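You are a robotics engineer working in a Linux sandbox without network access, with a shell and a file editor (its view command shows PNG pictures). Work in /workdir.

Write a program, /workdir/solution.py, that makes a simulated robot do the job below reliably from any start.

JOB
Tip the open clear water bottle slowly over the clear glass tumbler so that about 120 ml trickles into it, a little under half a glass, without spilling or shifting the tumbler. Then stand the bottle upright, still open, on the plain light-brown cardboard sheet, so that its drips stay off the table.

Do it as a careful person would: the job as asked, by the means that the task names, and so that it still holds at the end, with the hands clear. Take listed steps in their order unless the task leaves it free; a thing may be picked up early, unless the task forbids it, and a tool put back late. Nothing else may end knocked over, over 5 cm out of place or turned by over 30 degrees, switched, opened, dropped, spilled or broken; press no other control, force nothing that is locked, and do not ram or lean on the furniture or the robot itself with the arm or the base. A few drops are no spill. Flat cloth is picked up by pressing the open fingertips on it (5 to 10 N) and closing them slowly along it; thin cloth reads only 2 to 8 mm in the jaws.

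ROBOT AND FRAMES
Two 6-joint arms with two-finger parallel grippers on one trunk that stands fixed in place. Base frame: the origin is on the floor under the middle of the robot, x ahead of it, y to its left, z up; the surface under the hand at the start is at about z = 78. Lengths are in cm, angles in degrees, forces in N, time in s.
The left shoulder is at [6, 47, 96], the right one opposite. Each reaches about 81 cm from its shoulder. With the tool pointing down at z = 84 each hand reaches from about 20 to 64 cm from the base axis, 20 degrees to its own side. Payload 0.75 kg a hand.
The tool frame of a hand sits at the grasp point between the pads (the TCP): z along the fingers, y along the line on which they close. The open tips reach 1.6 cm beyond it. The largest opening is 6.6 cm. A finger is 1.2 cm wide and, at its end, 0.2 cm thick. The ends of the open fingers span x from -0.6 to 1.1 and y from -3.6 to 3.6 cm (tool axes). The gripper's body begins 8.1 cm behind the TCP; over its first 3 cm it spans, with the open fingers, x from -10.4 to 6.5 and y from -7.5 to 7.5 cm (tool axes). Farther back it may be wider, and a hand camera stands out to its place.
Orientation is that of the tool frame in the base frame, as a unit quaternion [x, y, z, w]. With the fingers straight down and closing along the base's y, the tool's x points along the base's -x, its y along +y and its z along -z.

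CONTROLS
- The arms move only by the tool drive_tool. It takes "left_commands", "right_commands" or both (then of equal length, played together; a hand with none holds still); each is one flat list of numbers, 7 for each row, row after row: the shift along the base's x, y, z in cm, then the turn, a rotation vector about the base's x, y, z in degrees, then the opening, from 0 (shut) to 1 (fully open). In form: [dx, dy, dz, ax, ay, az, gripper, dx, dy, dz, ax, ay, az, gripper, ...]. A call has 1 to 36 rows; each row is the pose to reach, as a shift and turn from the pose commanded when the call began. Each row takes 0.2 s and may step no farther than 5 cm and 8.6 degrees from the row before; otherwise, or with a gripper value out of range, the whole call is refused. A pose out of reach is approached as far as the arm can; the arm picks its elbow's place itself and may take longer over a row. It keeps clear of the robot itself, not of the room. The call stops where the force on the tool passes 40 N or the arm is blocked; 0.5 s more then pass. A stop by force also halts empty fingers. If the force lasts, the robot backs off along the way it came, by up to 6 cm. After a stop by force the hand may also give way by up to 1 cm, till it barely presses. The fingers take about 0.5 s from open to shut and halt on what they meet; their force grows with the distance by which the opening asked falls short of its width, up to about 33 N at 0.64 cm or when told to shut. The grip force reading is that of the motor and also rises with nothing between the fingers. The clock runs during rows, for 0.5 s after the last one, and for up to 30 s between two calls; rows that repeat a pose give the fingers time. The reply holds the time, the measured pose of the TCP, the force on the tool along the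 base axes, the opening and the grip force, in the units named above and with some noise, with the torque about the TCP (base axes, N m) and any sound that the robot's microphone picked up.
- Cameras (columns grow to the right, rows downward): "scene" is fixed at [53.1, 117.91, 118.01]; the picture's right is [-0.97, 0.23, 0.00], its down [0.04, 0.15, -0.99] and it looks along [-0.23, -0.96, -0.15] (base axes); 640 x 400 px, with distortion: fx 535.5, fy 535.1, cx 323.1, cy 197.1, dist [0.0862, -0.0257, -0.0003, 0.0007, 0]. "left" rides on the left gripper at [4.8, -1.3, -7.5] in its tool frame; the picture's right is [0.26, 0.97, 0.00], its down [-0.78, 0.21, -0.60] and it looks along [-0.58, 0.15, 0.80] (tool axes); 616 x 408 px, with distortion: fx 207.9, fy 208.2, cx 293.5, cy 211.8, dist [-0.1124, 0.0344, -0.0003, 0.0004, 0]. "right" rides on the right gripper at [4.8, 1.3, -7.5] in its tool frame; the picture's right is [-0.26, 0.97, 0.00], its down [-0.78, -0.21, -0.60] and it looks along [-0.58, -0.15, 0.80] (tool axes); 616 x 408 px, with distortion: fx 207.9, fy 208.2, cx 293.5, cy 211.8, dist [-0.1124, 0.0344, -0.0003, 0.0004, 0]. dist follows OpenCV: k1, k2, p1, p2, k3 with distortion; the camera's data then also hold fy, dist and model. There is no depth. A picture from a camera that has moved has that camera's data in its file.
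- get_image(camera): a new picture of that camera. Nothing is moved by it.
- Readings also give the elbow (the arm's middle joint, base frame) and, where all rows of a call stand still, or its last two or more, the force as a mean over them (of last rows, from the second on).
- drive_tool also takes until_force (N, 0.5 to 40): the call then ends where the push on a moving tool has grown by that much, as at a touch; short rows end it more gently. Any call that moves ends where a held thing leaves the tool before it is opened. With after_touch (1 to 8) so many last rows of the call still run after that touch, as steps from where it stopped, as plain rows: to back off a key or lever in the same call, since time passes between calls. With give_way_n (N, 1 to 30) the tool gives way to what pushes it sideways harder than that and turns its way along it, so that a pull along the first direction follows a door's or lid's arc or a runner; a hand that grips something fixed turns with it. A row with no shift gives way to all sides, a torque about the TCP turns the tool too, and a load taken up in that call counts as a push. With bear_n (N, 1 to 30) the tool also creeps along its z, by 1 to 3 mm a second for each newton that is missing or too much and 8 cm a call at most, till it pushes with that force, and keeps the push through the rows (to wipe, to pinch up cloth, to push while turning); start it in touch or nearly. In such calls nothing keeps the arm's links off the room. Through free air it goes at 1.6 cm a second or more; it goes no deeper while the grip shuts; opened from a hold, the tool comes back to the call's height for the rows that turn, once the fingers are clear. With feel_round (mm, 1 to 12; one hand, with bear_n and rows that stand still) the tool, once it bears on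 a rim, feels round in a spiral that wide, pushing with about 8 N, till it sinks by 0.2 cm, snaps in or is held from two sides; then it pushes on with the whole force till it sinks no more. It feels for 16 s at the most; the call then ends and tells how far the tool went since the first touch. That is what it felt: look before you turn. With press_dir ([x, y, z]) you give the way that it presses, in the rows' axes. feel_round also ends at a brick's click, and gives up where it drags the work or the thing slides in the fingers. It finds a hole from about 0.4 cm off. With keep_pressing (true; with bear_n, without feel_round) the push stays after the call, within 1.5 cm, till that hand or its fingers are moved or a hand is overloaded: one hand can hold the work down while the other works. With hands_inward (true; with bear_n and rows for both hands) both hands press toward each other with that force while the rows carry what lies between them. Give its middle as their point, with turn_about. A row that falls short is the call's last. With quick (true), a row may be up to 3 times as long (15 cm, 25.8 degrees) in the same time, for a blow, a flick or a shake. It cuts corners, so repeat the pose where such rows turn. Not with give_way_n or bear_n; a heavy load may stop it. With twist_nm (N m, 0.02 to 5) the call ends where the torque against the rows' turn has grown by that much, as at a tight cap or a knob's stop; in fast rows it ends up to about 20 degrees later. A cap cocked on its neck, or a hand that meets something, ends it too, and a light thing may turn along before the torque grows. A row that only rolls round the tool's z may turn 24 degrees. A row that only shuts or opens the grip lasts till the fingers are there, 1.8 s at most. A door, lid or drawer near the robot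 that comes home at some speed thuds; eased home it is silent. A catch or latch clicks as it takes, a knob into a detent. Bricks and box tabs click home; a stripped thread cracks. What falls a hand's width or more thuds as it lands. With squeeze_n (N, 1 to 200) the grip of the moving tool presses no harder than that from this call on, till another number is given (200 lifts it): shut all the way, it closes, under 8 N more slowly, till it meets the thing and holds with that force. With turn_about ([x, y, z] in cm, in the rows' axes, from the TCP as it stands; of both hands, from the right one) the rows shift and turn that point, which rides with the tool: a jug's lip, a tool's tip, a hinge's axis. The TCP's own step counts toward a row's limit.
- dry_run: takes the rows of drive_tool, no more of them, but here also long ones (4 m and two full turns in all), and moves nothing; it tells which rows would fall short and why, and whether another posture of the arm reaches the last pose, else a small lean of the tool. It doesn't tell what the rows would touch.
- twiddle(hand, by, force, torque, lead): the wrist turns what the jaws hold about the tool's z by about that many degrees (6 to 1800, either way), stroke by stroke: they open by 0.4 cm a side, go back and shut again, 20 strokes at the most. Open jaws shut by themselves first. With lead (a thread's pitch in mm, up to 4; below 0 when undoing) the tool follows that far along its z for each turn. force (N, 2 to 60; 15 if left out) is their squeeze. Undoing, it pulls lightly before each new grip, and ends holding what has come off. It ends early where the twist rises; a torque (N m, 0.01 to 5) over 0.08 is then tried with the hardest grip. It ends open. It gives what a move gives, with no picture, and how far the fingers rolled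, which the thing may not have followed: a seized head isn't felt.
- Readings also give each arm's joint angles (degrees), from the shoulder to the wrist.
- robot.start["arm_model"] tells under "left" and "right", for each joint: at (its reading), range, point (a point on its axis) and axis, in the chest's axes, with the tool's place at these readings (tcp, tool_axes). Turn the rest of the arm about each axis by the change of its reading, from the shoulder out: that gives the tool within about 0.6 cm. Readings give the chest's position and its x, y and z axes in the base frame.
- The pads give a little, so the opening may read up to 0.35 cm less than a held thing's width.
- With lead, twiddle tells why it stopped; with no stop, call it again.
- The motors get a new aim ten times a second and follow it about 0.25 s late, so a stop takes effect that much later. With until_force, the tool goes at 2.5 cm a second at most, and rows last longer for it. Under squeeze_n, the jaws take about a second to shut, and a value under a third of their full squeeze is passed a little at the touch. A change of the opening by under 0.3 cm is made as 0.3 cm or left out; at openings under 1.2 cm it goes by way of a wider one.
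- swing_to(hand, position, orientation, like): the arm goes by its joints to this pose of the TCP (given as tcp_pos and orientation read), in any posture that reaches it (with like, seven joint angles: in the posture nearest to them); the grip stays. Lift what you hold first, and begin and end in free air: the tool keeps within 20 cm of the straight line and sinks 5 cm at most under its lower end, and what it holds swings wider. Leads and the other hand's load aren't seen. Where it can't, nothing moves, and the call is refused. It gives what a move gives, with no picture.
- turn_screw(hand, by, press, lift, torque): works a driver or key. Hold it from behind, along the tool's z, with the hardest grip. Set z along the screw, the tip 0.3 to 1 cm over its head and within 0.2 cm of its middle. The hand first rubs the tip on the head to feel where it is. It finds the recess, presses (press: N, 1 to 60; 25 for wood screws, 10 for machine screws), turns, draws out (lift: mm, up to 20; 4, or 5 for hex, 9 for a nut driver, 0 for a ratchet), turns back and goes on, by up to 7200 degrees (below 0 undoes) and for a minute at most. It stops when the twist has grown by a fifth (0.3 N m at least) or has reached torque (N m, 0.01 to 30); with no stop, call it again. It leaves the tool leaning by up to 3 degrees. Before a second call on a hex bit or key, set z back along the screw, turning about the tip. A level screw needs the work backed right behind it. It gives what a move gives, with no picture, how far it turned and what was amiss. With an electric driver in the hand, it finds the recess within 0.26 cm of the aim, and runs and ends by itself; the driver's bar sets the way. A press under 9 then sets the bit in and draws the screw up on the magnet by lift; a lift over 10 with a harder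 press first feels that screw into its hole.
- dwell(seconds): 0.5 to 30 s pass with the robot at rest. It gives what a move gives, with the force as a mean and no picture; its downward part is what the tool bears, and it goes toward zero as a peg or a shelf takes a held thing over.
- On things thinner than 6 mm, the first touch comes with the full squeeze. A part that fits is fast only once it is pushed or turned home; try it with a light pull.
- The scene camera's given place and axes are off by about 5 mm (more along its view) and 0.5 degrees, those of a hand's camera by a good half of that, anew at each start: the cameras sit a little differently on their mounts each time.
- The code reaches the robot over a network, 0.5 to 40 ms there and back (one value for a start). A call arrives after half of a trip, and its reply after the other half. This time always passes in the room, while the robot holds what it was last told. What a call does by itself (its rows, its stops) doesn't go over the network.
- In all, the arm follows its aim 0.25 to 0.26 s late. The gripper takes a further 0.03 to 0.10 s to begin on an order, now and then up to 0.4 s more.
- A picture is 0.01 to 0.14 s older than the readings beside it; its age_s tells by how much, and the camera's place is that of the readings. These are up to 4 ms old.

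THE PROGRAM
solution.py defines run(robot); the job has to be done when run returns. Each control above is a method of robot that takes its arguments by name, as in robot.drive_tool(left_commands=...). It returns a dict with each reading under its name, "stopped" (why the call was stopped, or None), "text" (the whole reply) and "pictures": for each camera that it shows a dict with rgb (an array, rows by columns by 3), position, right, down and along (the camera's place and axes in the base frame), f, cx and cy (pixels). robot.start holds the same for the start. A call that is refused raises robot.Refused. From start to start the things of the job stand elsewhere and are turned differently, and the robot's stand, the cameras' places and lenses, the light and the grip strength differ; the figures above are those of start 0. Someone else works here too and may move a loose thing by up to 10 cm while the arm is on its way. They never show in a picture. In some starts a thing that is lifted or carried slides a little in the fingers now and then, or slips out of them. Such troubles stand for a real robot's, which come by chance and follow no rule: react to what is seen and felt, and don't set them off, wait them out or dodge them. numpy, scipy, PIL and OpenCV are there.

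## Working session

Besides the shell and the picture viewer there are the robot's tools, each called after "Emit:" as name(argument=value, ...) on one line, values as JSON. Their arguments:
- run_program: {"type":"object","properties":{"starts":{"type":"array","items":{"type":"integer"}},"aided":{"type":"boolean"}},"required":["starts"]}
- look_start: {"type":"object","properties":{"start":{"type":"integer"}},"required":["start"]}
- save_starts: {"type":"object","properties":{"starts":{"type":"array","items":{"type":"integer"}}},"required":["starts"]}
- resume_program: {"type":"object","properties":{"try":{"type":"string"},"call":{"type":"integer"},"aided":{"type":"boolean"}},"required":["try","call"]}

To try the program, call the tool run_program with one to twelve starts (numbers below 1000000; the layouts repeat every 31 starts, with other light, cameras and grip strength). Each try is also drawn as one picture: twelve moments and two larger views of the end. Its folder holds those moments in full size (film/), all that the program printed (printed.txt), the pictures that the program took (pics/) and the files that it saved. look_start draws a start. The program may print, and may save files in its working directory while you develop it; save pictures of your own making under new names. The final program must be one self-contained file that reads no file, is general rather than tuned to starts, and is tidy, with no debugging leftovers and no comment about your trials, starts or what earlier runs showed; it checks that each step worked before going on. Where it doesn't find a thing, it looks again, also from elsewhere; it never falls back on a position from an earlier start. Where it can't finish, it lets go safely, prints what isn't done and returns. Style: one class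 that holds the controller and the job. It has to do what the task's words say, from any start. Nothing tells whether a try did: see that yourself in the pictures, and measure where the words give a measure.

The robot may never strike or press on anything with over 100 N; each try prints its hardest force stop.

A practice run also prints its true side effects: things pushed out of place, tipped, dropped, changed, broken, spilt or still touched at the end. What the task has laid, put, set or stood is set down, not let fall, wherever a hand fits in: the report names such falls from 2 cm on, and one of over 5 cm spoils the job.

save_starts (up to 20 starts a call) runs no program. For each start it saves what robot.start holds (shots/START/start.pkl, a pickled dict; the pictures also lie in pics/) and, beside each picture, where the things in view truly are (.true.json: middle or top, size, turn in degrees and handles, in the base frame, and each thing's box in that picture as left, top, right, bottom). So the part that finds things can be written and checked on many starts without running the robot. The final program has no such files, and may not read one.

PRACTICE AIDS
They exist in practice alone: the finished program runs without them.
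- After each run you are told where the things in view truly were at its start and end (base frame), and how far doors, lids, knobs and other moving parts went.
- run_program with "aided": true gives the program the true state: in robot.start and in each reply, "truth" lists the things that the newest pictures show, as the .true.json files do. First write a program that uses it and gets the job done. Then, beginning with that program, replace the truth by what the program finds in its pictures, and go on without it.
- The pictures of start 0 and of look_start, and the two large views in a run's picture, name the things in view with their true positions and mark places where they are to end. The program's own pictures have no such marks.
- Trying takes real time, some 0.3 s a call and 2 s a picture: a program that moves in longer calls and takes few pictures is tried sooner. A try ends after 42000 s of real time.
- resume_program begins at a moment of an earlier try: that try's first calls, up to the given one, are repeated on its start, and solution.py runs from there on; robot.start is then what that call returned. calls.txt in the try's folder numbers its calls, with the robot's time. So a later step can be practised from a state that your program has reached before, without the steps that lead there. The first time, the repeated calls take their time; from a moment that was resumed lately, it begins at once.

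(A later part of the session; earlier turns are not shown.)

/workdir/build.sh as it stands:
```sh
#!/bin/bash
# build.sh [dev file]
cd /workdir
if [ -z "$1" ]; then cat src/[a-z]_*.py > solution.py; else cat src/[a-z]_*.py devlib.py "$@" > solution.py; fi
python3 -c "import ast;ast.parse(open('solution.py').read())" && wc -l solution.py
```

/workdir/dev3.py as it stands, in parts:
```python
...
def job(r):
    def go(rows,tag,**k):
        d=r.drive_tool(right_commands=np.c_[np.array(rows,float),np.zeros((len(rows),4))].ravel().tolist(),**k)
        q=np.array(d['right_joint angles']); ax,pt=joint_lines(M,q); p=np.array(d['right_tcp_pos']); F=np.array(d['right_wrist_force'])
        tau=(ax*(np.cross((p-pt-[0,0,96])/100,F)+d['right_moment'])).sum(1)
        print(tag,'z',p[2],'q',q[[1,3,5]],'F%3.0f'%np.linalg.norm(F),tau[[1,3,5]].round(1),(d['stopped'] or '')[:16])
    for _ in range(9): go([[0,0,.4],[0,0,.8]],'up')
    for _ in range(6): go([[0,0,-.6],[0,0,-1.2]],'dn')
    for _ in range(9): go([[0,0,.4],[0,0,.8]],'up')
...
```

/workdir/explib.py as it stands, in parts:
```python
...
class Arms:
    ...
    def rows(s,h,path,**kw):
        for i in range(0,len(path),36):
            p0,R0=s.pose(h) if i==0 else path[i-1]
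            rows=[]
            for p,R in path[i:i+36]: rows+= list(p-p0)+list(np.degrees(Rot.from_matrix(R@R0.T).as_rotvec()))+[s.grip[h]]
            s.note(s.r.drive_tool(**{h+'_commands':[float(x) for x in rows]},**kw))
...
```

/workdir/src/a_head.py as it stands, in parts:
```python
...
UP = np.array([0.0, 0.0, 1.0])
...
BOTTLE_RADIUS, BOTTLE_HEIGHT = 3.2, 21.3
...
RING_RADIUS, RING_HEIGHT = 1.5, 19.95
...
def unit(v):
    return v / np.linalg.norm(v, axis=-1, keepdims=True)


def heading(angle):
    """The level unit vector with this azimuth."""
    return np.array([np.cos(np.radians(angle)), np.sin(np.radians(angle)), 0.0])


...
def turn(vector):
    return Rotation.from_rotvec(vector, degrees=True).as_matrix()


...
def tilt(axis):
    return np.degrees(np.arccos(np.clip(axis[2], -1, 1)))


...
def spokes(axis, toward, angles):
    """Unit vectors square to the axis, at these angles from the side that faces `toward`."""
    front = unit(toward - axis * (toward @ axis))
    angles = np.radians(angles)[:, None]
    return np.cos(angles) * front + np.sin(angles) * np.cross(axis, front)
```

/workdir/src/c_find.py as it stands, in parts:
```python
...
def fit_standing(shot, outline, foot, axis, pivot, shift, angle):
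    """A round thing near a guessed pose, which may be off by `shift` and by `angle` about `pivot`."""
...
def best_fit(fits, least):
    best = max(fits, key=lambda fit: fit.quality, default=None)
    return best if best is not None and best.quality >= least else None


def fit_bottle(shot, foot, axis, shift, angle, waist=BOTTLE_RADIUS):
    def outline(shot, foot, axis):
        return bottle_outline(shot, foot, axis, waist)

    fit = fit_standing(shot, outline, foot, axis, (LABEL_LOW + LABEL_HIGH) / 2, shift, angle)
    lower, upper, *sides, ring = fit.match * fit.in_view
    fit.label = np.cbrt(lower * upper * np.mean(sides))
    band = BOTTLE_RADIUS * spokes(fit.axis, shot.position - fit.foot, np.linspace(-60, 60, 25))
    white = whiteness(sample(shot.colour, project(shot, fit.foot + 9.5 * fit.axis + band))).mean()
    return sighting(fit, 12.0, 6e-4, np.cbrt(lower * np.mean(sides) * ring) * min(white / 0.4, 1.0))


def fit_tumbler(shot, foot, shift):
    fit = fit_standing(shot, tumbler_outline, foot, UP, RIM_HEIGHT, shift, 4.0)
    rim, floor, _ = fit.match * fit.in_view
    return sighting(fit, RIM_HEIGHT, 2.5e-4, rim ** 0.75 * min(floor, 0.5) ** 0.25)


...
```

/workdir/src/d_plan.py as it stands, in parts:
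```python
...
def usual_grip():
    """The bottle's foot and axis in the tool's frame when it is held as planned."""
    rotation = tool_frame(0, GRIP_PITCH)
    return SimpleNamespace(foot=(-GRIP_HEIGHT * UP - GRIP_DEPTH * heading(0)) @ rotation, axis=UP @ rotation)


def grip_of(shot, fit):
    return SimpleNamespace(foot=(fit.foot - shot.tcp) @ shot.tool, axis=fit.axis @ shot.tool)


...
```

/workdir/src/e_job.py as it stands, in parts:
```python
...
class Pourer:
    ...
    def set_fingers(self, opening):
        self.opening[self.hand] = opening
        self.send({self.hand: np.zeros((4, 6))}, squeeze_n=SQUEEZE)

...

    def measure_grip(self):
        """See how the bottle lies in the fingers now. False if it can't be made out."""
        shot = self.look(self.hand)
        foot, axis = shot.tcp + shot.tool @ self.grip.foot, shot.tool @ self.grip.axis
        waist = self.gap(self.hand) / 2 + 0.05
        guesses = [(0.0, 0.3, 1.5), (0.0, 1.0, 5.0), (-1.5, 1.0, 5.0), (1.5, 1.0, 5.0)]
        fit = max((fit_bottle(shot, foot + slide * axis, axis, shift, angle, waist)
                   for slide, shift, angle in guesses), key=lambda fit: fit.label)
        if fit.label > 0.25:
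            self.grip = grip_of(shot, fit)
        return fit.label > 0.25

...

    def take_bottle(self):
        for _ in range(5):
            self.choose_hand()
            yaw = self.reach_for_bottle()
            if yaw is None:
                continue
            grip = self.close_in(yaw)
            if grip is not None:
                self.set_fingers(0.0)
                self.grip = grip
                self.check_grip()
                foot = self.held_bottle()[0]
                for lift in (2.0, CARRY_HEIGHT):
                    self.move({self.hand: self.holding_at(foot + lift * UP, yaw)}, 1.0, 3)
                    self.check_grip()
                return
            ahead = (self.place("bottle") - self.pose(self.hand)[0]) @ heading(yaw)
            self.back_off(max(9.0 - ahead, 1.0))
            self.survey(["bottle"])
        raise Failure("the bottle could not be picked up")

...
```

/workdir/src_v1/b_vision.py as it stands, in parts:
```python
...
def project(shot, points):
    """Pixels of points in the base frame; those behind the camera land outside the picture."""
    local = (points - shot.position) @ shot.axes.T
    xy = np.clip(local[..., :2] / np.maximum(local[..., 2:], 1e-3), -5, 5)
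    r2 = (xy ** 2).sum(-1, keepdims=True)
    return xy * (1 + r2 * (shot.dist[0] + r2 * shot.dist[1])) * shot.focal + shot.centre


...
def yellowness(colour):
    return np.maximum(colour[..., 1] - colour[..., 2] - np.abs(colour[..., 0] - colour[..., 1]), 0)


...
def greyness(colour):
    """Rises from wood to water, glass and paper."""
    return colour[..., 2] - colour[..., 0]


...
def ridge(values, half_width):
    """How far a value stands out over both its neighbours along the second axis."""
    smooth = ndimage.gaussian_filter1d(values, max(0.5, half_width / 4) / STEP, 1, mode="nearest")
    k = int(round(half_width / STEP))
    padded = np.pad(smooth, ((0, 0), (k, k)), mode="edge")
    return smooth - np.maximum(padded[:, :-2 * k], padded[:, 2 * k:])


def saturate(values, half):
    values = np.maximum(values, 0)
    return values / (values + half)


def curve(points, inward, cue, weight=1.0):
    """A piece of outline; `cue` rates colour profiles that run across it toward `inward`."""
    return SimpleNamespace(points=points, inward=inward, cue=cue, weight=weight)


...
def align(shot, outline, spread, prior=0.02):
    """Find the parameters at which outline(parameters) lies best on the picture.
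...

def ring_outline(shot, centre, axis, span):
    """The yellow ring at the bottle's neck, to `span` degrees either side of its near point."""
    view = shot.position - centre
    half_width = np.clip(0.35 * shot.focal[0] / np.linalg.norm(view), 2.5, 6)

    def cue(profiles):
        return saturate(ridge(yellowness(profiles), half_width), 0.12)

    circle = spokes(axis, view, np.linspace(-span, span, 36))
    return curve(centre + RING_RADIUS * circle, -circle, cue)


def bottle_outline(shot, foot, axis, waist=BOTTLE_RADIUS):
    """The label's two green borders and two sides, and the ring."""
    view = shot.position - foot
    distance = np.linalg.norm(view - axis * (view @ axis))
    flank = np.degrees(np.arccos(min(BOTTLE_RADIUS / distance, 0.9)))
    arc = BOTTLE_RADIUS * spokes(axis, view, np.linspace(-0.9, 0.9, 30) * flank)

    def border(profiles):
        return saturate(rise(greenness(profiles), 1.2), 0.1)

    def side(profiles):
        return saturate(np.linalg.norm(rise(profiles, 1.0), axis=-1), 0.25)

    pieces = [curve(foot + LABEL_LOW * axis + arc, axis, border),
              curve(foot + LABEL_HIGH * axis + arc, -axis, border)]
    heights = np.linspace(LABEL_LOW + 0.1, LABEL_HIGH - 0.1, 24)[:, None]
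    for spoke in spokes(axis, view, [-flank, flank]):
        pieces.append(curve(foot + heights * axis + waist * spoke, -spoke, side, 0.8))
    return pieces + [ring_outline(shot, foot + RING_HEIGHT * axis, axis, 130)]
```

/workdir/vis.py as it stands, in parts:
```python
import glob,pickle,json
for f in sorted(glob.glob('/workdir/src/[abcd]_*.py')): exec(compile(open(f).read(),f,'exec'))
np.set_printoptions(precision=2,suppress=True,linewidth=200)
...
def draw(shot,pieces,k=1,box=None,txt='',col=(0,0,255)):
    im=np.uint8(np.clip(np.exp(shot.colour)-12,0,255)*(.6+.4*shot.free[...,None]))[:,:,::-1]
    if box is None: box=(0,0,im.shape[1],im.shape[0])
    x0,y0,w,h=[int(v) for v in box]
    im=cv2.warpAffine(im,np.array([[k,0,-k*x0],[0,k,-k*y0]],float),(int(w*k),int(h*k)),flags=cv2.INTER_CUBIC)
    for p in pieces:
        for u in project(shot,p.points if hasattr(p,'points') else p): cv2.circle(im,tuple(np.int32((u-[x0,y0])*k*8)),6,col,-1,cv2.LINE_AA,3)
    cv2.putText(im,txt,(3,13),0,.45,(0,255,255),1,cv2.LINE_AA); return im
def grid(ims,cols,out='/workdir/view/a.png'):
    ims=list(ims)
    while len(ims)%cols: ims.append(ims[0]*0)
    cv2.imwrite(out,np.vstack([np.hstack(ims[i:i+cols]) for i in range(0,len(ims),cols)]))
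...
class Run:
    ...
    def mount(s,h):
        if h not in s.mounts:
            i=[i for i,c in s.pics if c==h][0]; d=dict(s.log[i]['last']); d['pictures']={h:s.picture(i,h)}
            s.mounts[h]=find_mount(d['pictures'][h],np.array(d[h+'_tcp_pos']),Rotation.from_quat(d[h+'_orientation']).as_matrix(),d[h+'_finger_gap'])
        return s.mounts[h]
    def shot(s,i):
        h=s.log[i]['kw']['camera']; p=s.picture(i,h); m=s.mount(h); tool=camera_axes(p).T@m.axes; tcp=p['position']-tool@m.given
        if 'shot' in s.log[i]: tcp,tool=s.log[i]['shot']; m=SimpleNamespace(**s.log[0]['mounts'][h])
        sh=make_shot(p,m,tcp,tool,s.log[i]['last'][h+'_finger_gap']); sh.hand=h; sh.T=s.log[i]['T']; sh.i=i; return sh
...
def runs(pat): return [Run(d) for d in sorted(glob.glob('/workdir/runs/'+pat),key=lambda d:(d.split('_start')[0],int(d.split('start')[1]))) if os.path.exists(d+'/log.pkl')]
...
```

```bash
cd /workdir && python3 - <<'E'
s=open('dev3.py').read()
s=s.replace("np.c_[np.array(rows,float),np.zeros((len(rows),4))]","np.c_[np.array(rows,float),np.zeros((len(rows),7-len(rows[0])))]").replace("q[[1,3,5]],'F","q[[1,3,4,5,6]],'F").replace("tau[[1,3,5]].round(1)","tau[[0,1,3,4,5,6]].round(1)")
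a=s.index("    for _ in range(9): go"); b=s.index("def run")
s=s[:a]+'''    def lin(v,n,tag): go(np.arange(1,n+1)[:,None]/n*np.array(v),tag)
    lin([0,0,1.51,4.33,4.74,-1.62],3,'166'); lin([.05,.04,2.88,5.19,4.52,-1.56],3,'167')
    for _ in range(2): lin([0,0,0],3,'hold')
    lin([0,0,0,-9.5,-9.2,3.2],4,'rollback')
    for _ in range(3): lin([0,0,-2.],3,'dn')
    lin([0,0,1.5],3,'up'); lin([0,0,2.9],3,'up'); lin([0,0,1.],3,'up')
    for _ in range(3): lin([0,0,-2.],3,'dn')
    lin([0,0,0,9.5,9.2,-3.2],4,'roll')
    for _ in range(6): lin([0,0,.8],2,'up')
'''+s[b:]
open('dev3.py','w').write(s)
E
./build.sh dev3.py
```

```text
1355 solution.py
```

Emit:
resume_program(try="008_start15", call=165)

```text
start 15: the program ran to its end; ended at 163 s after 21 calls; force stops 0; side effects: water tipped; water is still touched; picture: runs/011_start15/film.png
truly, at the start (base frame, cm): water bottle middle [42.5, -2.9, 88.6], turned 111.0 degrees; tumbler middle [36.8, 14.8, 82.6], turned -174.0 degrees; packing board middle [34.3, -23.6, 78.1], turned 67.0 degrees; kitchen scale tare button middle [54.4, -27.5, 79.9], slid to -0.0 (shut 0.0, open 0.2); kitchen scale middle [63.0, -22.0, 78.9], turned -90.0 degrees
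truly, at the end (base frame, cm): water bottle middle [47.8, 9.1, 90.5], turned 178.0 degrees; tumbler middle [36.8, 14.8, 82.6], turned -174.0 degrees; packing board middle [34.3, -23.6, 78.1], turned 67.0 degrees; lid middle [63.0, 0.0, 78.6], turned -90.0 degrees; middle table drawer middle [44.8, -7.5, 65.7], slid to 0.0 (shut 0.0, open 33.0); poetry book cover middle [63.0, 36.7, 81.1], turned to -0.0 degrees (shut 0.0, open 180.0); book middle [63.0, 36.2, 79.5], turned -90.0 degrees; pencil middle [81.5, 1.0, 78.4], turned -81.0 degrees; kitchen scale middle [63.0, -22.0, 78.9], turned -90.0 degrees; sponge middle [82.5, 18.5, 79.6]; kitchen scale tare button middle [54.4, -27.5, 79.9], slid to -0.0 (shut 0.0, open 0.2); left table drawer middle [44.8, 44.5, 65.7], slid to 0.0 (shut 0.0, open 33.0); spray bottle trigger middle [81.7, -11.6, 100.5], turned to -0.0 degrees (shut 0.0, open 20.0); book label middle [78.2, 35.0, 78.0], turned -90.0 degrees; spray bottle middle [83.0, -15.0, 91.5], turned -70.0 degrees; paste tub lid middle [86.5, 32.0, 82.6], turned -90.0 degrees
truly, parts that move: kitchen scale tare button slides from 0 (shut) to 2 (open) mm: -0 at the start, -0 to -0 on the way, -0 at the end; middle table drawer slides from 0 (shut) to 330 (open) mm: 0 at the start, 0 to 0 on the way, 0 at the end; poetry book cover turns from 0 (shut) to 180 (open) degrees: -0 at the start, -0 to -0 on the way, -0 at the end; spray bottle trigger turns from 0 (shut) to 20 (open) degrees: -0 at the start, -0 to -0 on the way, -0 at the end; left table drawer slides from 0 (shut) to 330 (open) mm: 0 at the start, 0 to 0 on the way, 0 at the end
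166 z 89.46 q [ 49.   73.3  21.4 -16.9 -76.5] F 10 [-0.2  6.4  3.4  0.2  1.2  0. ] 
167 z 89.11 q [ 48.9  72.9  24.3 -14.7 -72.5] F 23 [ 0.5 13.6  6.6  0.2  2.7 -0. ] 
hold z 89.21 q [ 48.9  72.9  24.4 -14.6 -72.5] F 23 [ 1.  13.1  6.1  0.1  2.6 -0. ] 
hold z 89.31 q [ 48.8  72.8  24.4 -14.6 -72.5] F 27 [ 0.1 13.3  5.1  0.1  2.4 -0.1] 
rollback z 88.97 q [ 48.8  72.7  24.2 -12.8 -85.6] F 25 [ 0.7 14.4  6.9  0.3  2.9  0.1] 
dn z 89.66 q [ 48.7  72.6  21.  -14.5 -82.4] F 20 [0.3 7.4 1.9 0.2 1.7 0.1] 
dn z 90.33 q [ 48.7  72.8  18.2 -16.6 -79.5] F  5 [-0.   0.  -0.7  0.1  0.2  0.1] 
dn z 88.92 q [ 50.3  73.1  16.2 -18.9 -77.3] F  5 [ 0.7 -0.9  0.3  0.1  0.3  0.1] 
up z 88.5 q [ 50.3  73.1  17.4 -18.  -78.5] F 10 [-0.4  5.4  2.4  0.2  0.9  0.1] 
up z 87.46 q [ 50.3  73.1  20.6 -14.8 -81.9] F 31 [-1.  14.5  5.1  0.3  2.5  0. ] 
up z 87.15 q [ 50.2  73.   23.3 -13.7 -84.6] F 33 [ 0.  17.5  7.4  0.3  3.3  0.1] 
dn z 87.86 q [ 50.2  73.   20.  -15.4 -81.3] F 26 [ 0.3 10.5  3.2  0.2  2.4  0.2] 
dn z 88.67 q [ 50.1  73.   17.7 -17.5 -78.9] F 11 [0.3 3.6 0.8 0.1 1.1 0.2] 
dn z 88.35 q [ 50.9  73.1  16.2 -19.7 -77.3] F  2 [ 0.1 -1.2 -0.7  0.1  0.1  0.1] 
roll z 88.4 q [ 51.3  73.1  16.  -21.5 -63.8] F  5 [ 0.1 -1.8 -1.6  0.1 -0.2  0.2] 
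up z 88.24 q [ 51.4  73.2  16.7 -21.2 -64.3] F  7 [-0.3  2.7  0.6  0.1  0.2  0. ] 
up z 87.95 q [ 51.4  73.2  17.1 -20.6 -64.6] F 17 [-0.3  5.5  0.9  0.1  0.7  0. ] 
up z 87.66 q [ 51.3  73.2  18.  -19.7 -65.5] F 18 [0.1 7.8 2.5 0.1 1.3 0.1] 
up z 87.96 q [ 50.9  73.3  18.5 -19.  -66. ] F 27 [-0.8  9.7  2.2  0.2  1.5  0. ] 
up z 88.36 q [ 50.2  73.3  19.6 -17.9 -67.2] F 17 [0.5 9.7 4.6 0.2 2.  0. ] 
up z 89.3 q [ 49.3  73.3  20.4 -17.1 -68.1] F 19 [-0.3  9.3  3.5  0.2  1.6  0. ]
```

```bash
cd /workdir && python3 - <<'E'
s=open('dev3.py').read()
s=s.replace("        print(tag,'z'","        return p,q,tau,np.linalg.norm(F),d['stopped']\n        print(tag,'z'")
a=s.index("    def lin("); b=s.index("def run")
s=s[:a]+'''    def lin(v,n): return go(np.arange(1,n+1)[:,None]/n*np.array(v),'')
    home=np.array([48.0,10.2,89.9]); out=np.r_[heading(55)[:2],0]
    for s,n,o in [(.8,2,0),(1.5,2,0),(1.5,4,0),(3,3,0),(3,12,0),(.8,1,0),(4,1,0),(.5,1,0),(2,2,.3),(2,2,-.3),(.8,2,0),(3,3,0),(6,12,0),(1.2,2,0)]:
        p,q0,*_=lin([0,0,0],1)
        for _ in range(8):
            if np.linalg.norm(p-home)<.4: break
            p,q0,*_=lin(np.clip(home-p,-1.5,1.),2)
        row=[]
        for _ in range(12):
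            p,q,tau,F,st=lin(s*(UP+o*out),n); row.append('%.0f/%.1f%s'%(tau[1],q0[1]-q[1],'!' if st else ''))
            if p[2]>92 or st: break
        print(s,n,o,' '.join(row))
'''+s[b:]
open('dev3.py','w').write(s)
E
./build.sh dev3.py
```

```text
1359 solution.py
```

Emit:
resume_program(try="008_start15", call=165)

```text
start 15: the program ran to its end; ended at 292 s after 160 calls; force stops 4, the hardest at 40 N; side effects: water tipped; water is still touched; water does not stay where it was left; picture: runs/012_start15/film.png
truly, at the start (base frame, cm): water bottle middle [42.5, -2.9, 88.6], turned 111.0 degrees; tumbler middle [36.8, 14.8, 82.6], turned -174.0 degrees; packing board middle [34.3, -23.6, 78.1], turned 67.0 degrees; kitchen scale tare button middle [54.4, -27.5, 79.9], slid to -0.0 (shut 0.0, open 0.2); kitchen scale middle [63.0, -22.0, 78.9], turned -90.0 degrees
truly, at the end (base frame, cm): water bottle middle [47.4, 9.1, 91.6], turned -164.0 degrees; tumbler middle [36.8, 14.8, 82.6], turned -174.0 degrees; packing board middle [34.3, -23.6, 78.1], turned 67.0 degrees; lid middle [63.0, 0.0, 78.6], turned -90.0 degrees; middle table drawer middle [44.8, -7.5, 65.7], slid to 0.0 (shut 0.0, open 33.0); poetry book cover middle [63.0, 36.7, 81.1], turned to -0.0 degrees (shut 0.0, open 180.0); book middle [63.0, 36.2, 79.5], turned -90.0 degrees; pencil middle [81.5, 1.0, 78.4], turned -81.0 degrees; kitchen scale middle [63.0, -22.0, 78.9], turned -90.0 degrees; sponge middle [82.5, 18.5, 79.6]; kitchen scale tare button middle [54.4, -27.5, 79.9], slid to -0.0 (shut 0.0, open 0.2); left table drawer middle [44.8, 44.5, 65.7], slid to 0.0 (shut 0.0, open 33.0); spray bottle trigger middle [81.7, -11.6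, 100.5], turned to -0.0 degrees (shut 0.0, open 20.0); book label middle [78.2, 35.0, 78.0], turned -90.0 degrees; spray bottle middle [83.0, -15.0, 91.5], turned -70.0 degrees
truly, parts that move: kitchen scale tare button slides from 0 (shut) to 2 (open) mm: -0 at the start, -0 to -0 on the way, -0 at the end; middle table drawer slides from 0 (shut) to 330 (open) mm: 0 at the start, 0 to 0 on the way, 0 at the end; poetry book cover turns from 0 (shut) to 180 (open) degrees: -0 at the start, -0 to -0 on the way, -0 at the end; spray bottle trigger turns from 0 (shut) to 20 (open) degrees: -0 at the start, -0 to -0 on the way, -0 at the end; left table drawer slides from 0 (shut) to 330 (open) mm: 0 at the start, 0 to 0 on the way, 0 at the end
0.8 2 0 4/0.0 7/0.0 9/0.1 10/0.8 10/1.5 9/2.4 9/3.1 10/3.5
1.5 2 0 7/0.0 10/0.3 9/1.9 9/3.1
1.5 4 0 4/0.0 10/0.0 10/1.5 10/3.0 9/4.0
3 3 0 9/0.0 9/2.9 9/5.4
3 12 0 9/0.0 9/2.9 8/5.3
0.8 1 0 3/0.0 5/-0.1 8/0.0 10/0.2 10/1.0 10/1.8 9/2.1 9/3.0
4 1 0 13/-0.1 0/-0.1!
0.5 1 0 17/0.0 19/0.0 20/0.0 1/0.1!
2 2 0.3 10/0.1 8/0.3 8/0.5 8/0.7 8/0.9 9/1.3 9/1.4 9/1.6 8/1.8
2 2 -0.3 11/0.0 11/3.0 12/5.8
0.8 2 0 2/-0.1 4/-0.1 6/0.0 7/0.0 8/0.2 8/1.0 8/1.7 8/2.2 9/2.9
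3 3 0 7/0.0 15/0.3 1/0.4!
6 12 0 -2/0.0 4/0.0 9/0.0 12/0.1 11/1.3 10/2.3 11/3.4
1.2 2 0 2/0.0 5/0.0 9/0.0 8/0.8 15/1.0 14/1.0 1/1.1!
```

```bash
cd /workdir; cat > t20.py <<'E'
from vis import *
import sys,time
def score(f): return f.match@np.array([1,1,.8,.8,1.5])*0+ (f.match*f.in_view)@np.array([1,1,.8,.8,1.5])/5.1
for r in runs(sys.argv[1]):
    grip=None
    for i,h in r.pics:
        d=r.log[i]
        if 'measure_grip' not in d['where']: continue
        if grip is None or d['where'][d['where'].index('measure_grip')+3]=='take_bottle' and r.log[i-1]['kw'].get('squeeze_n'): grip=SimpleNamespace(foot=d['grip'][0],axis=d['grip'][1])
        sh=r.shot(i); foot,axis=sh.tcp+sh.tool@grip.foot,sh.tool@grip.axis; w=d['last'][h+'_finger_gap']/2+.05
        t0=time.time()
        fits=[fit_bottle(sh,foot+s*axis,axis,a,b,w) for s,a,b in [(0,.3,1.5),(0,1,5),(-1.5,.7,3),(-.7,.5,2),(1.5,1,5)]]
        k=int(np.argmax([score(f) for f in fits])); f=fits[k]; grip=grip_of(sh,f); T=sh.T['water bottle']
        if r.start==4 or i%3==0: print(r.start,i,k,np.array([score(f) for f in fits]),f.match,'grip',grip.foot+9.5*grip.axis,'piv %.1f'%np.degrees(np.cross(usual_grip().axis,grip.axis))[1],'tilt %.1f'%tilt(f.axis),T['tilt'],f.foot+10.65*f.axis-T['centre'],'%.2f'%(time.time()-t0))
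E
python3 t20.py '00[78]*'
```

```text
8 30 4 [0.3  0.3  0.21 0.3  0.3 ] [0.6  0.38 0.31 0.52 0.18] grip [ 0.08  0.15 -0.65] piv -0.1 tilt 0.4 0 [ 0.33  0.38 -0.12] 0.27
14 45 1 [0.28 0.31 0.2  0.27 0.19] [0.67 0.46 0.5  0.41 0.16] grip [ 0.21 -0.25 -0.75] piv -4.3 tilt 4.2 3 [-0.64  0.25  0.33] 0.26
14 150 4 [0.26 0.28 0.15 0.28 0.28] [0.7  0.47 0.65 0.22 0.06] grip [ 0.64 -0.23 -0.97] piv -6.8 tilt 0.0 2 [-0.73  0.55  0.06] 0.30
4 29 1 [0.25 0.26 0.2  0.25 0.25] [0.48 0.41 0.56 0.47 0.1 ] grip [ 0.68  0.15 -0.97] piv 8.1 tilt 8.7 0 [-0.63 -0.27 -0.78] 0.28
4 32 1 [0.19 0.27 0.27 0.27 0.19] [0.44 0.58 0.49 0.46 0.07] grip [ 1.7   0.18 -0.67] piv 9.0 tilt 0.0 8 [-0.69 -0.39 -0.62] 0.27
4 36 2 [0.25 0.25 0.25 0.25 0.23] [0.36 0.57 0.47 0.46 0.08] grip [ 1.68  0.19 -0.66] piv 8.9 tilt 0.0 9 [-0.55 -0.39 -0.67] 0.27
4 42 1 [0.22 0.26 0.21 0.23 0.16] [0.58 0.35 0.59 0.31 0.05] grip [ 2.11  0.41 -0.67] piv 3.6 tilt 5.3 10 [-0.4  -0.42 -0.41] 0.27
4 46 0 [0.25 0.22 0.22 0.22 0.21] [0.57 0.39 0.5  0.24 0.05] grip [ 2.1   0.4  -0.65] piv 3.4 tilt 0.0 5 [-0.29 -0.43 -0.39] 0.30
4 50 0 [0.25 0.21 0.21 0.21 0.2 ] [0.57 0.43 0.49 0.24 0.04] grip [ 2.09  0.38 -0.65] piv 3.1 tilt 0.0 4 [-0.31 -0.35 -0.46] 0.30
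4 54 0 [0.25 0.22 0.22 0.23 0.23] [0.57 0.38 0.57 0.26 0.03] grip [ 2.1   0.4  -0.67] piv 3.3 tilt 0.0 4 [-0.3  -0.28 -0.35] 0.32
4 61 0 [0.25 0.23 0.23 0.24 0.19] [0.56 0.38 0.59 0.3  0.04] grip [ 2.09  0.41 -0.68] piv 3.1 tilt 0.0 4 [-0.2  -0.24 -0.31] 0.31
4 67 0 [0.25 0.23 0.23 0.23 0.23] [0.54 0.41 0.53 0.27 0.05] grip [ 2.09  0.39 -0.66] piv 3.2 tilt 0.0 4 [-0.25 -0.24 -0.21] 0.28
15 30 1 [0.26 0.26 0.18 0.26 0.25] [0.61 0.39 0.2  0.24 0.16] grip [ 0.07 -0.14 -0.9 ] piv 0.2 tilt 0.5 0 [-0.29  0.82  0.03] 0.29
15 57 4 [0.28 0.28 0.2  0.28 0.28] [0.64 0.4  0.26 0.25 0.19] grip [ 0.11 -0.16 -0.92] piv -2.1 tilt 1.4 1 [-0.07  0.94  0.1 ] 0.29
15 90 3 [0.29 0.29 0.17 0.3  0.3 ] [0.63 0.37 0.41 0.56 0.15] grip [ 0.09 -0.23 -0.75] piv -0.5 tilt 1.7 0 [0.05 0.95 0.1 ] 0.33
15 108 3 [0.32 0.31 0.22 0.32 0.31] [0.65 0.44 0.38 0.57 0.19] grip [ 0.14 -0.19 -0.78] piv -2.8 tilt 1.6 1 [-0.3   0.96  0.08] 0.29
15 129 4 [0.28 0.28 0.2  0.28 0.28] [0.52 0.35 0.47 0.59 0.19] grip [ 0.17 -0.14 -0.8 ] piv -2.5 tilt 60.5 59 [-0.37  0.91  0.08] 0.32
15 180 2 [0.32 0.31 0.32 0.31 0.31] [0.67 0.46 0.36 0.63 0.17] grip [ 0.14 -0.21 -0.79] piv -3.1 tilt 1.2 1 [-0.26  0.68 -0.04] 0.29
15 384 2 [0.3  0.27 0.3  0.27 0.3 ] [0.66 0.33 0.41 0.6  0.19] grip [ 0.17 -0.22 -0.8 ] piv -3.9 tilt 0.6 1 [-0.12  0.7   0.05] 0.31
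15 396 4 [0.33 0.33 0.18 0.33 0.33] [0.68 0.38 0.45 0.62 0.21] grip [ 0.16 -0.22 -0.81] piv -4.0 tilt 0.0 1 [0.07 0.87 0.12] 0.32
15 432 1 [0.27 0.28 0.17 0.18 0.27] [0.62 0.22 0.39 0.68 0.13] grip [ 0.09 -0.33 -0.78] piv 0.7 tilt 0.0 0 [0.07 0.69 0.17] 0.27
15 450 4 [0.3  0.3  0.19 0.3  0.31] [0.69 0.28 0.47 0.61 0.12] grip [ 0.11 -0.3  -0.82] piv -1.3 tilt 0.0 1 [0.07 0.67 0.06] 0.29
```

```bash
cd /workdir && python3 -c "
from vis import *
ims=[]
for n,ids in (('007_start8',(30,)),('007_start14',(45,150)),('008_start4',(27,29,32,42)),('008_start15',(30,129,432))):
    r=Run(n)
    for i in ids:
        sh=r.shot(i); j=[k for k,c in r.pics if k>=i and r.log[k].get('grip')][0]; g=r.log[j]['grip']
        if n!='008_start4': g=(r.log[j+1].get('grip') or [r.log[k]['grip'] for k,c in r.pics if k>i and r.log[k].get('grip')][0])
        else: u=usual_grip(); g=(u.foot,u.axis)
        f,a=sh.tcp+sh.tool@g[0],sh.tool@g[1]; c=project(sh,f+20*a)
        ims.append(draw(sh,[ring_outline(sh,f+RING_HEIGHT*a,a,175).points[::2]],k=3.5,box=(c[0]-42,c[1]-55,84,100),txt=n+' %d'%i))
grid(ims,5)
"
```

```text
Traceback (most recent call last):
  File "<string>", line 8, in <module>
    if n!='008_start4': g=(r.log[j+1].get('grip') or [r.log[k]['grip'] for k,c in r.pics if k>i and r.log[k].get('grip')][0])
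                                                     ~~~~~~~~~~~~~~~~~~~~~~~~~~~~~~~~~~~~~~~~~~~~~~~~~~~~~~~~~~~~~~~~~~~~^^^
IndexError: list index out of range
```

View /workdir/view/a.png

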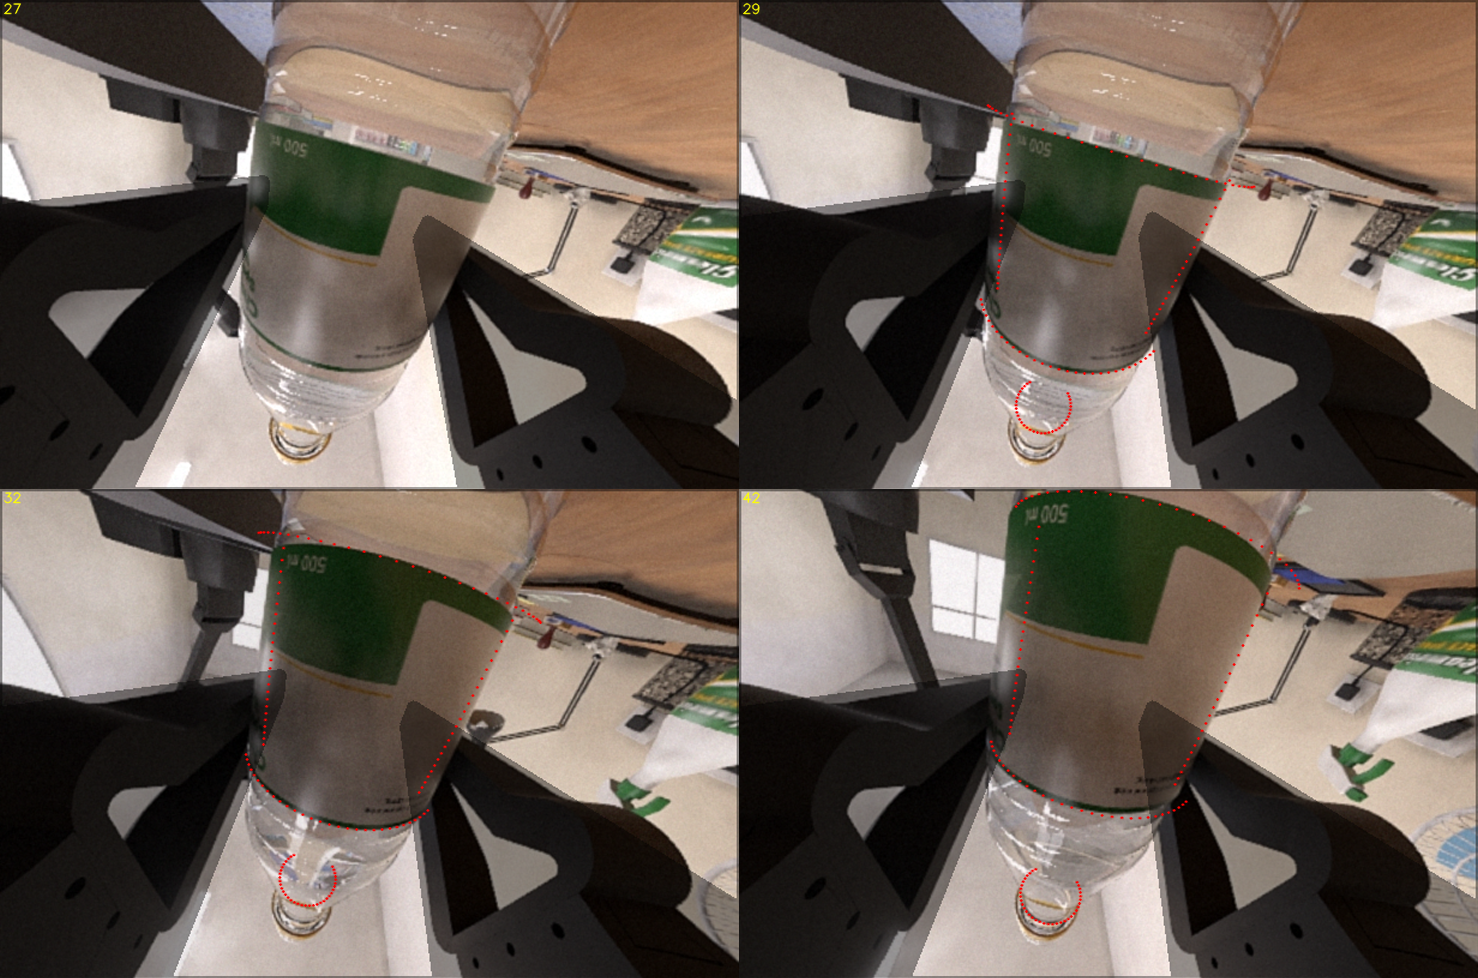

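```bash
cd /workdir && python3 -c "
from vis import *
ims=[]; u=usual_grip()
for n,ids in (('007_start8',(30,)),('007_start14',(45,150)),('008_start4',(27,29,32,42)),('008_start15',(30,129,432))):
    r=Run(n)
    for i in ids:
        sh=r.shot(i); f,a=sh.tcp+sh.tool@u.foot,sh.tool@u.axis; c=project(sh,f+20*a)
        ims.append(draw(sh,[ring_outline(sh,f+RING_HEIGHT*a,a,175).points[::2]],k=3.2,box=(c[0]-42,c[1]-50,84,100),txt=n+' %d'%i))
grid(ims,5)
" && echo ok
```

```text
ok
```

View /workdir/view/a.png

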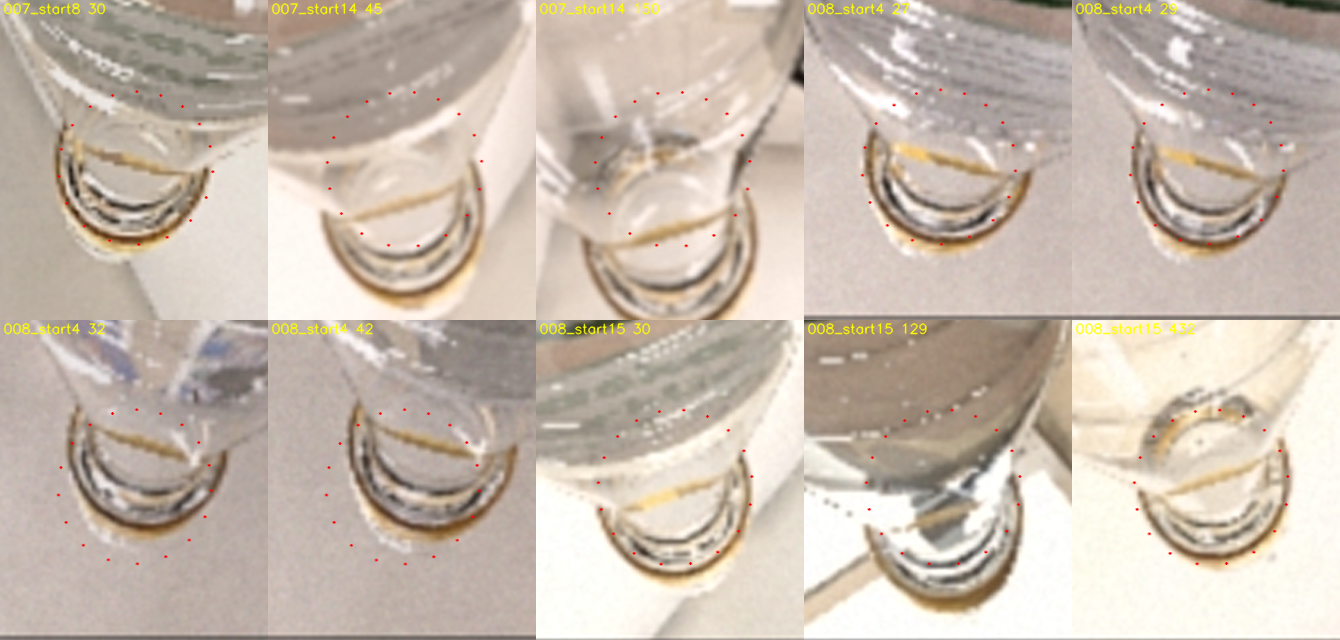

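```bash
cd /workdir && cat > ed.py <<'E'
def sub(path, old, new):
    path='/workdir/src/'+{'a':'a_head','b':'b_vision','c':'c_find','d':'d_plan','e':'e_job'}.get(path,path)+'.py'
    s=open(path).read(); assert s.count(old)==1,(path,old[:60],s.count(old)); open(path,'w').write(s.replace(old,new))
def cut(path, start, end, new):
    path='/workdir/src/'+{'a':'a_head','b':'b_vision','c':'c_find','d':'d_plan','e':'e_job'}.get(path,path)+'.py'
    s=open(path).read(); assert s.count(start)==1,(start,s.count(start)); a=s.index(start); b=s.index(end,a+1) if end else len(s); open(path,'w').write(s[:a]+new+s[b:])
E
python3 - <<'E'
from ed import *
cut('b','def ring_outline','def bottle_outline','''def ring_outline(shot, centre, axis, span):
    """The yellow ring at the bottle's neck, to `span` degrees either side of its near point.

    From below it is dark amber, and the bottle's shoulder hides its far half.
    """
    view = shot.position - centre
    from_below = unit(view) @ axis < -0.4
    half_width = np.clip(0.35 * shot.focal[0] / np.linalg.norm(view), 2.5, 6)

    def cue(profiles):
        return saturate(ridge(-greyness(profiles) / 2 if from_below else yellowness(profiles), half_width), 0.12)

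    circle = spokes(axis, view, np.linspace(-1, 1, 36) * (min(span, 85) if from_below else span))
    return curve(centre + RING_RADIUS * circle, -circle, cue)


''')
sub('c','''def fit_bottle(shot, foot, axis, shift, angle, waist=BOTTLE_RADIUS):
    def outline(shot, foot, axis):
        return bottle_outline(shot, foot, axis, waist)

    fit = fit_standing(shot, outline, foot, axis,''','''def fit_bottle(shot, foot, axis, shift, angle):
    fit = fit_standing(shot, bottle_outline, foot, axis,''')
sub('c','''def fit_tumbler(shot, foot, shift):''','''def fit_grip(shot, grip, gap):
    """The held bottle's foot and axis in the tool's frame; it may have slid and swung on the pads."""
    pad = grip.foot - grip.axis * (grip.foot @ grip.axis)

    def pose(x, slide):
        swing = turn([0, x[3], x[4]])
        return pad + x[:3] + swing @ (grip.foot - pad + slide * grip.axis), swing @ grip.axis

    def outline(foot, axis):
        return bottle_outline(shot, shot.tcp + shot.tool @ foot, shot.tool @ axis, (gap / 2 + BOTTLE_RADIUS) / 2)

    fits = []
    for slide, spread in ((0.0, [0.25, 0.1, 0.15, 1.5, 0.7]), (0.0, [0.8, 0.2, 0.4, 5, 1.2]), (-1.5, [0.8, 0.2, 0.4, 5, 1.2])):
        x, match, in_view = align(shot, lambda x: outline(*pose(x, slide)), spread)
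        lower, upper, _, _, ring = np.maximum(match * in_view, 0.05)
        foot, axis = pose(x, slide)
        fits.append(SimpleNamespace(foot=foot, axis=axis, quality=np.cbrt(lower * upper * ring), match=match))
    return best_fit(fits, 0.2)


def fit_tumbler(shot, foot, shift):''')
E
cat > t20.py <<'E'
from vis import *
import sys,time
for r in runs(sys.argv[1]):
    grip=None; rows=[]
    for i,h in r.pics:
        d=r.log[i]
        if 'measure_grip' not in d['where']: continue
        if grip is None or r.log[i-1]['kw'].get('squeeze_n'): grip=SimpleNamespace(foot=d['grip'][0],axis=d['grip'][1])
        sh=r.shot(i); t0=time.time(); f=fit_grip(sh,grip,d['last'][h+'_finger_gap']); T=sh.T['water bottle']
        if f is None: print(r.start,i,'NONE'); continue
        grip=f; a=sh.tool@f.axis; ft=sh.tcp+sh.tool@f.foot
        if r.start==4 or i%3==0: print(r.start,i,'%.2f'%f.quality,f.match,'grip',grip.foot+9.5*grip.axis,'piv',np.degrees(np.cross(usual_grip().axis,grip.axis))[1:],'tilt %.1f'%tilt(a),T['tilt'],ft+10.65*a-T['centre'],'%.2f'%(time.time()-t0))
E
python3 t20.py '00[78]*'
```

```text
8 30 0.45 [0.57 0.38 0.61 0.43 0.47] grip [ 0.12  0.09 -0.66] piv [0.43 0.96] tilt 1.0 0 [ 0.28  0.35 -0.15] 0.12
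14 45 0.45 [0.66 0.47 0.23 0.61 0.38] grip [ 0.22 -0.24 -0.75] piv [-3.88 -0.9 ] tilt 3.7 3 [-0.65  0.26  0.32] 0.14
14 150 0.35 [0.65 0.4  0.7  0.42 0.3 ] grip [ 0.68 -0.35 -1.  ] piv [-5.47 -1.18] tilt 2.3 2 [-0.65  0.52  0.04] 0.13
4 29 0.40 [0.53 0.4  0.45 0.39 0.35] grip [ 0.18  0.15 -0.76] piv [0.24 0.33] tilt 0.2 0 [-0.65 -0.42 -0.32] 0.13
4 32 0.45 [0.66 0.52 0.59 0.42 0.38] grip [ 1.34  0.26 -0.54] piv [0.82 0.94] tilt 7.4 8 [-0.63 -0.37 -0.28] 0.13
4 36 0.45 [0.6  0.55 0.57 0.45 0.39] grip [ 1.34  0.25 -0.54] piv [0.8  0.93] tilt 8.4 9 [-0.51 -0.37 -0.36] 0.13
4 42 0.32 [0.24 0.48 0.6  0.34 0.43] grip [ 1.75  0.38 -0.46] piv [-0.37  0.46] tilt 9.2 10 [-0.42 -0.57 -0.07] 0.13
4 46 0.46 [0.61 0.64 0.54 0.33 0.42] grip [ 2.01  0.28 -0.6 ] piv [ 0.14 -0.15] tilt 3.4 5 [-0.4  -0.45 -0.31] 0.13
4 50 0.47 [0.67 0.61 0.53 0.51 0.42] grip [ 2.01  0.26 -0.6 ] piv [ 0.2  -0.18] tilt 2.8 4 [-0.43 -0.39 -0.38] 0.13
4 54 0.44 [0.62 0.62 0.65 0.54 0.38] grip [ 2.01  0.27 -0.61] piv [ 0.27 -0.06] tilt 2.6 4 [-0.41 -0.35 -0.28] 0.13
4 61 0.43 [0.6  0.63 0.65 0.53 0.37] grip [ 2.02  0.27 -0.61] piv [ 0.24 -0.02] tilt 3.3 4 [-0.31 -0.32 -0.25] 0.13
4 67 0.43 [0.61 0.64 0.57 0.54 0.37] grip [ 2.02  0.27 -0.61] piv [ 0.19 -0.09] tilt 2.7 4 [-0.35 -0.31 -0.15] 0.13
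15 30 0.44 [0.61 0.39 0.3  0.59 0.41] grip [ 0.09 -0.17 -0.91] piv [ 0.67 -0.45] tilt 0.9 0 [-0.29  0.81  0.02] 0.13
15 57 0.44 [0.62 0.4  0.31 0.47 0.38] grip [ 0.13 -0.13 -0.93] piv [-1.68 -0.31] tilt 0.2 1 [-0.09  0.95  0.09] 0.12
15 90 0.41 [0.59 0.37 0.44 0.53 0.37] grip [ 0.12 -0.16 -0.77] piv [ 0.15 -0.42] tilt 0.0 0 [0.01 1.   0.07] 0.12
15 108 0.47 [0.64 0.44 0.46 0.41 0.41] grip [ 0.15 -0.18 -0.79] piv [-2.4  -0.53] tilt 0.5 1 [-0.3   0.96  0.07] 0.13
15 129 0.42 [0.55 0.34 0.66 0.64 0.47] grip [ 0.16  0.01 -0.77] piv [-2.57  0.36] tilt 59.6 59 [-0.42  0.95 -0.04] 0.14
15 180 0.45 [0.65 0.38 0.59 0.65 0.43] grip [ 0.15  0.   -0.78] piv [-2.91  0.35] tilt 1.0 1 [-0.39  0.82 -0.05] 0.13
15 384 0.42 [0.64 0.3  0.68 0.67 0.45] grip [ 0.17  0.   -0.79] piv [-3.68  0.51] tilt 1.1 1 [-0.23  0.86  0.05] 0.13
15 396 0.41 [0.67 0.3  0.57 0.69 0.41] grip [ 0.17 -0.   -0.79] piv [-3.69  0.54] tilt 0.9 1 [-0.01  1.05  0.11] 0.12
15 432 0.39 [0.62 0.3  0.25 0.7  0.36] grip [ 0.09 -0.13 -0.68] piv [ 0.85 -0.9 ] tilt 0.7 0 [0.08 0.9  0.15] 0.12
15 450 0.43 [0.66 0.36 0.34 0.73 0.39] grip [ 0.1  -0.14 -0.73] piv [-1.37 -0.83] tilt 0.4 1 [-0.01  0.82  0.05] 0.13
```

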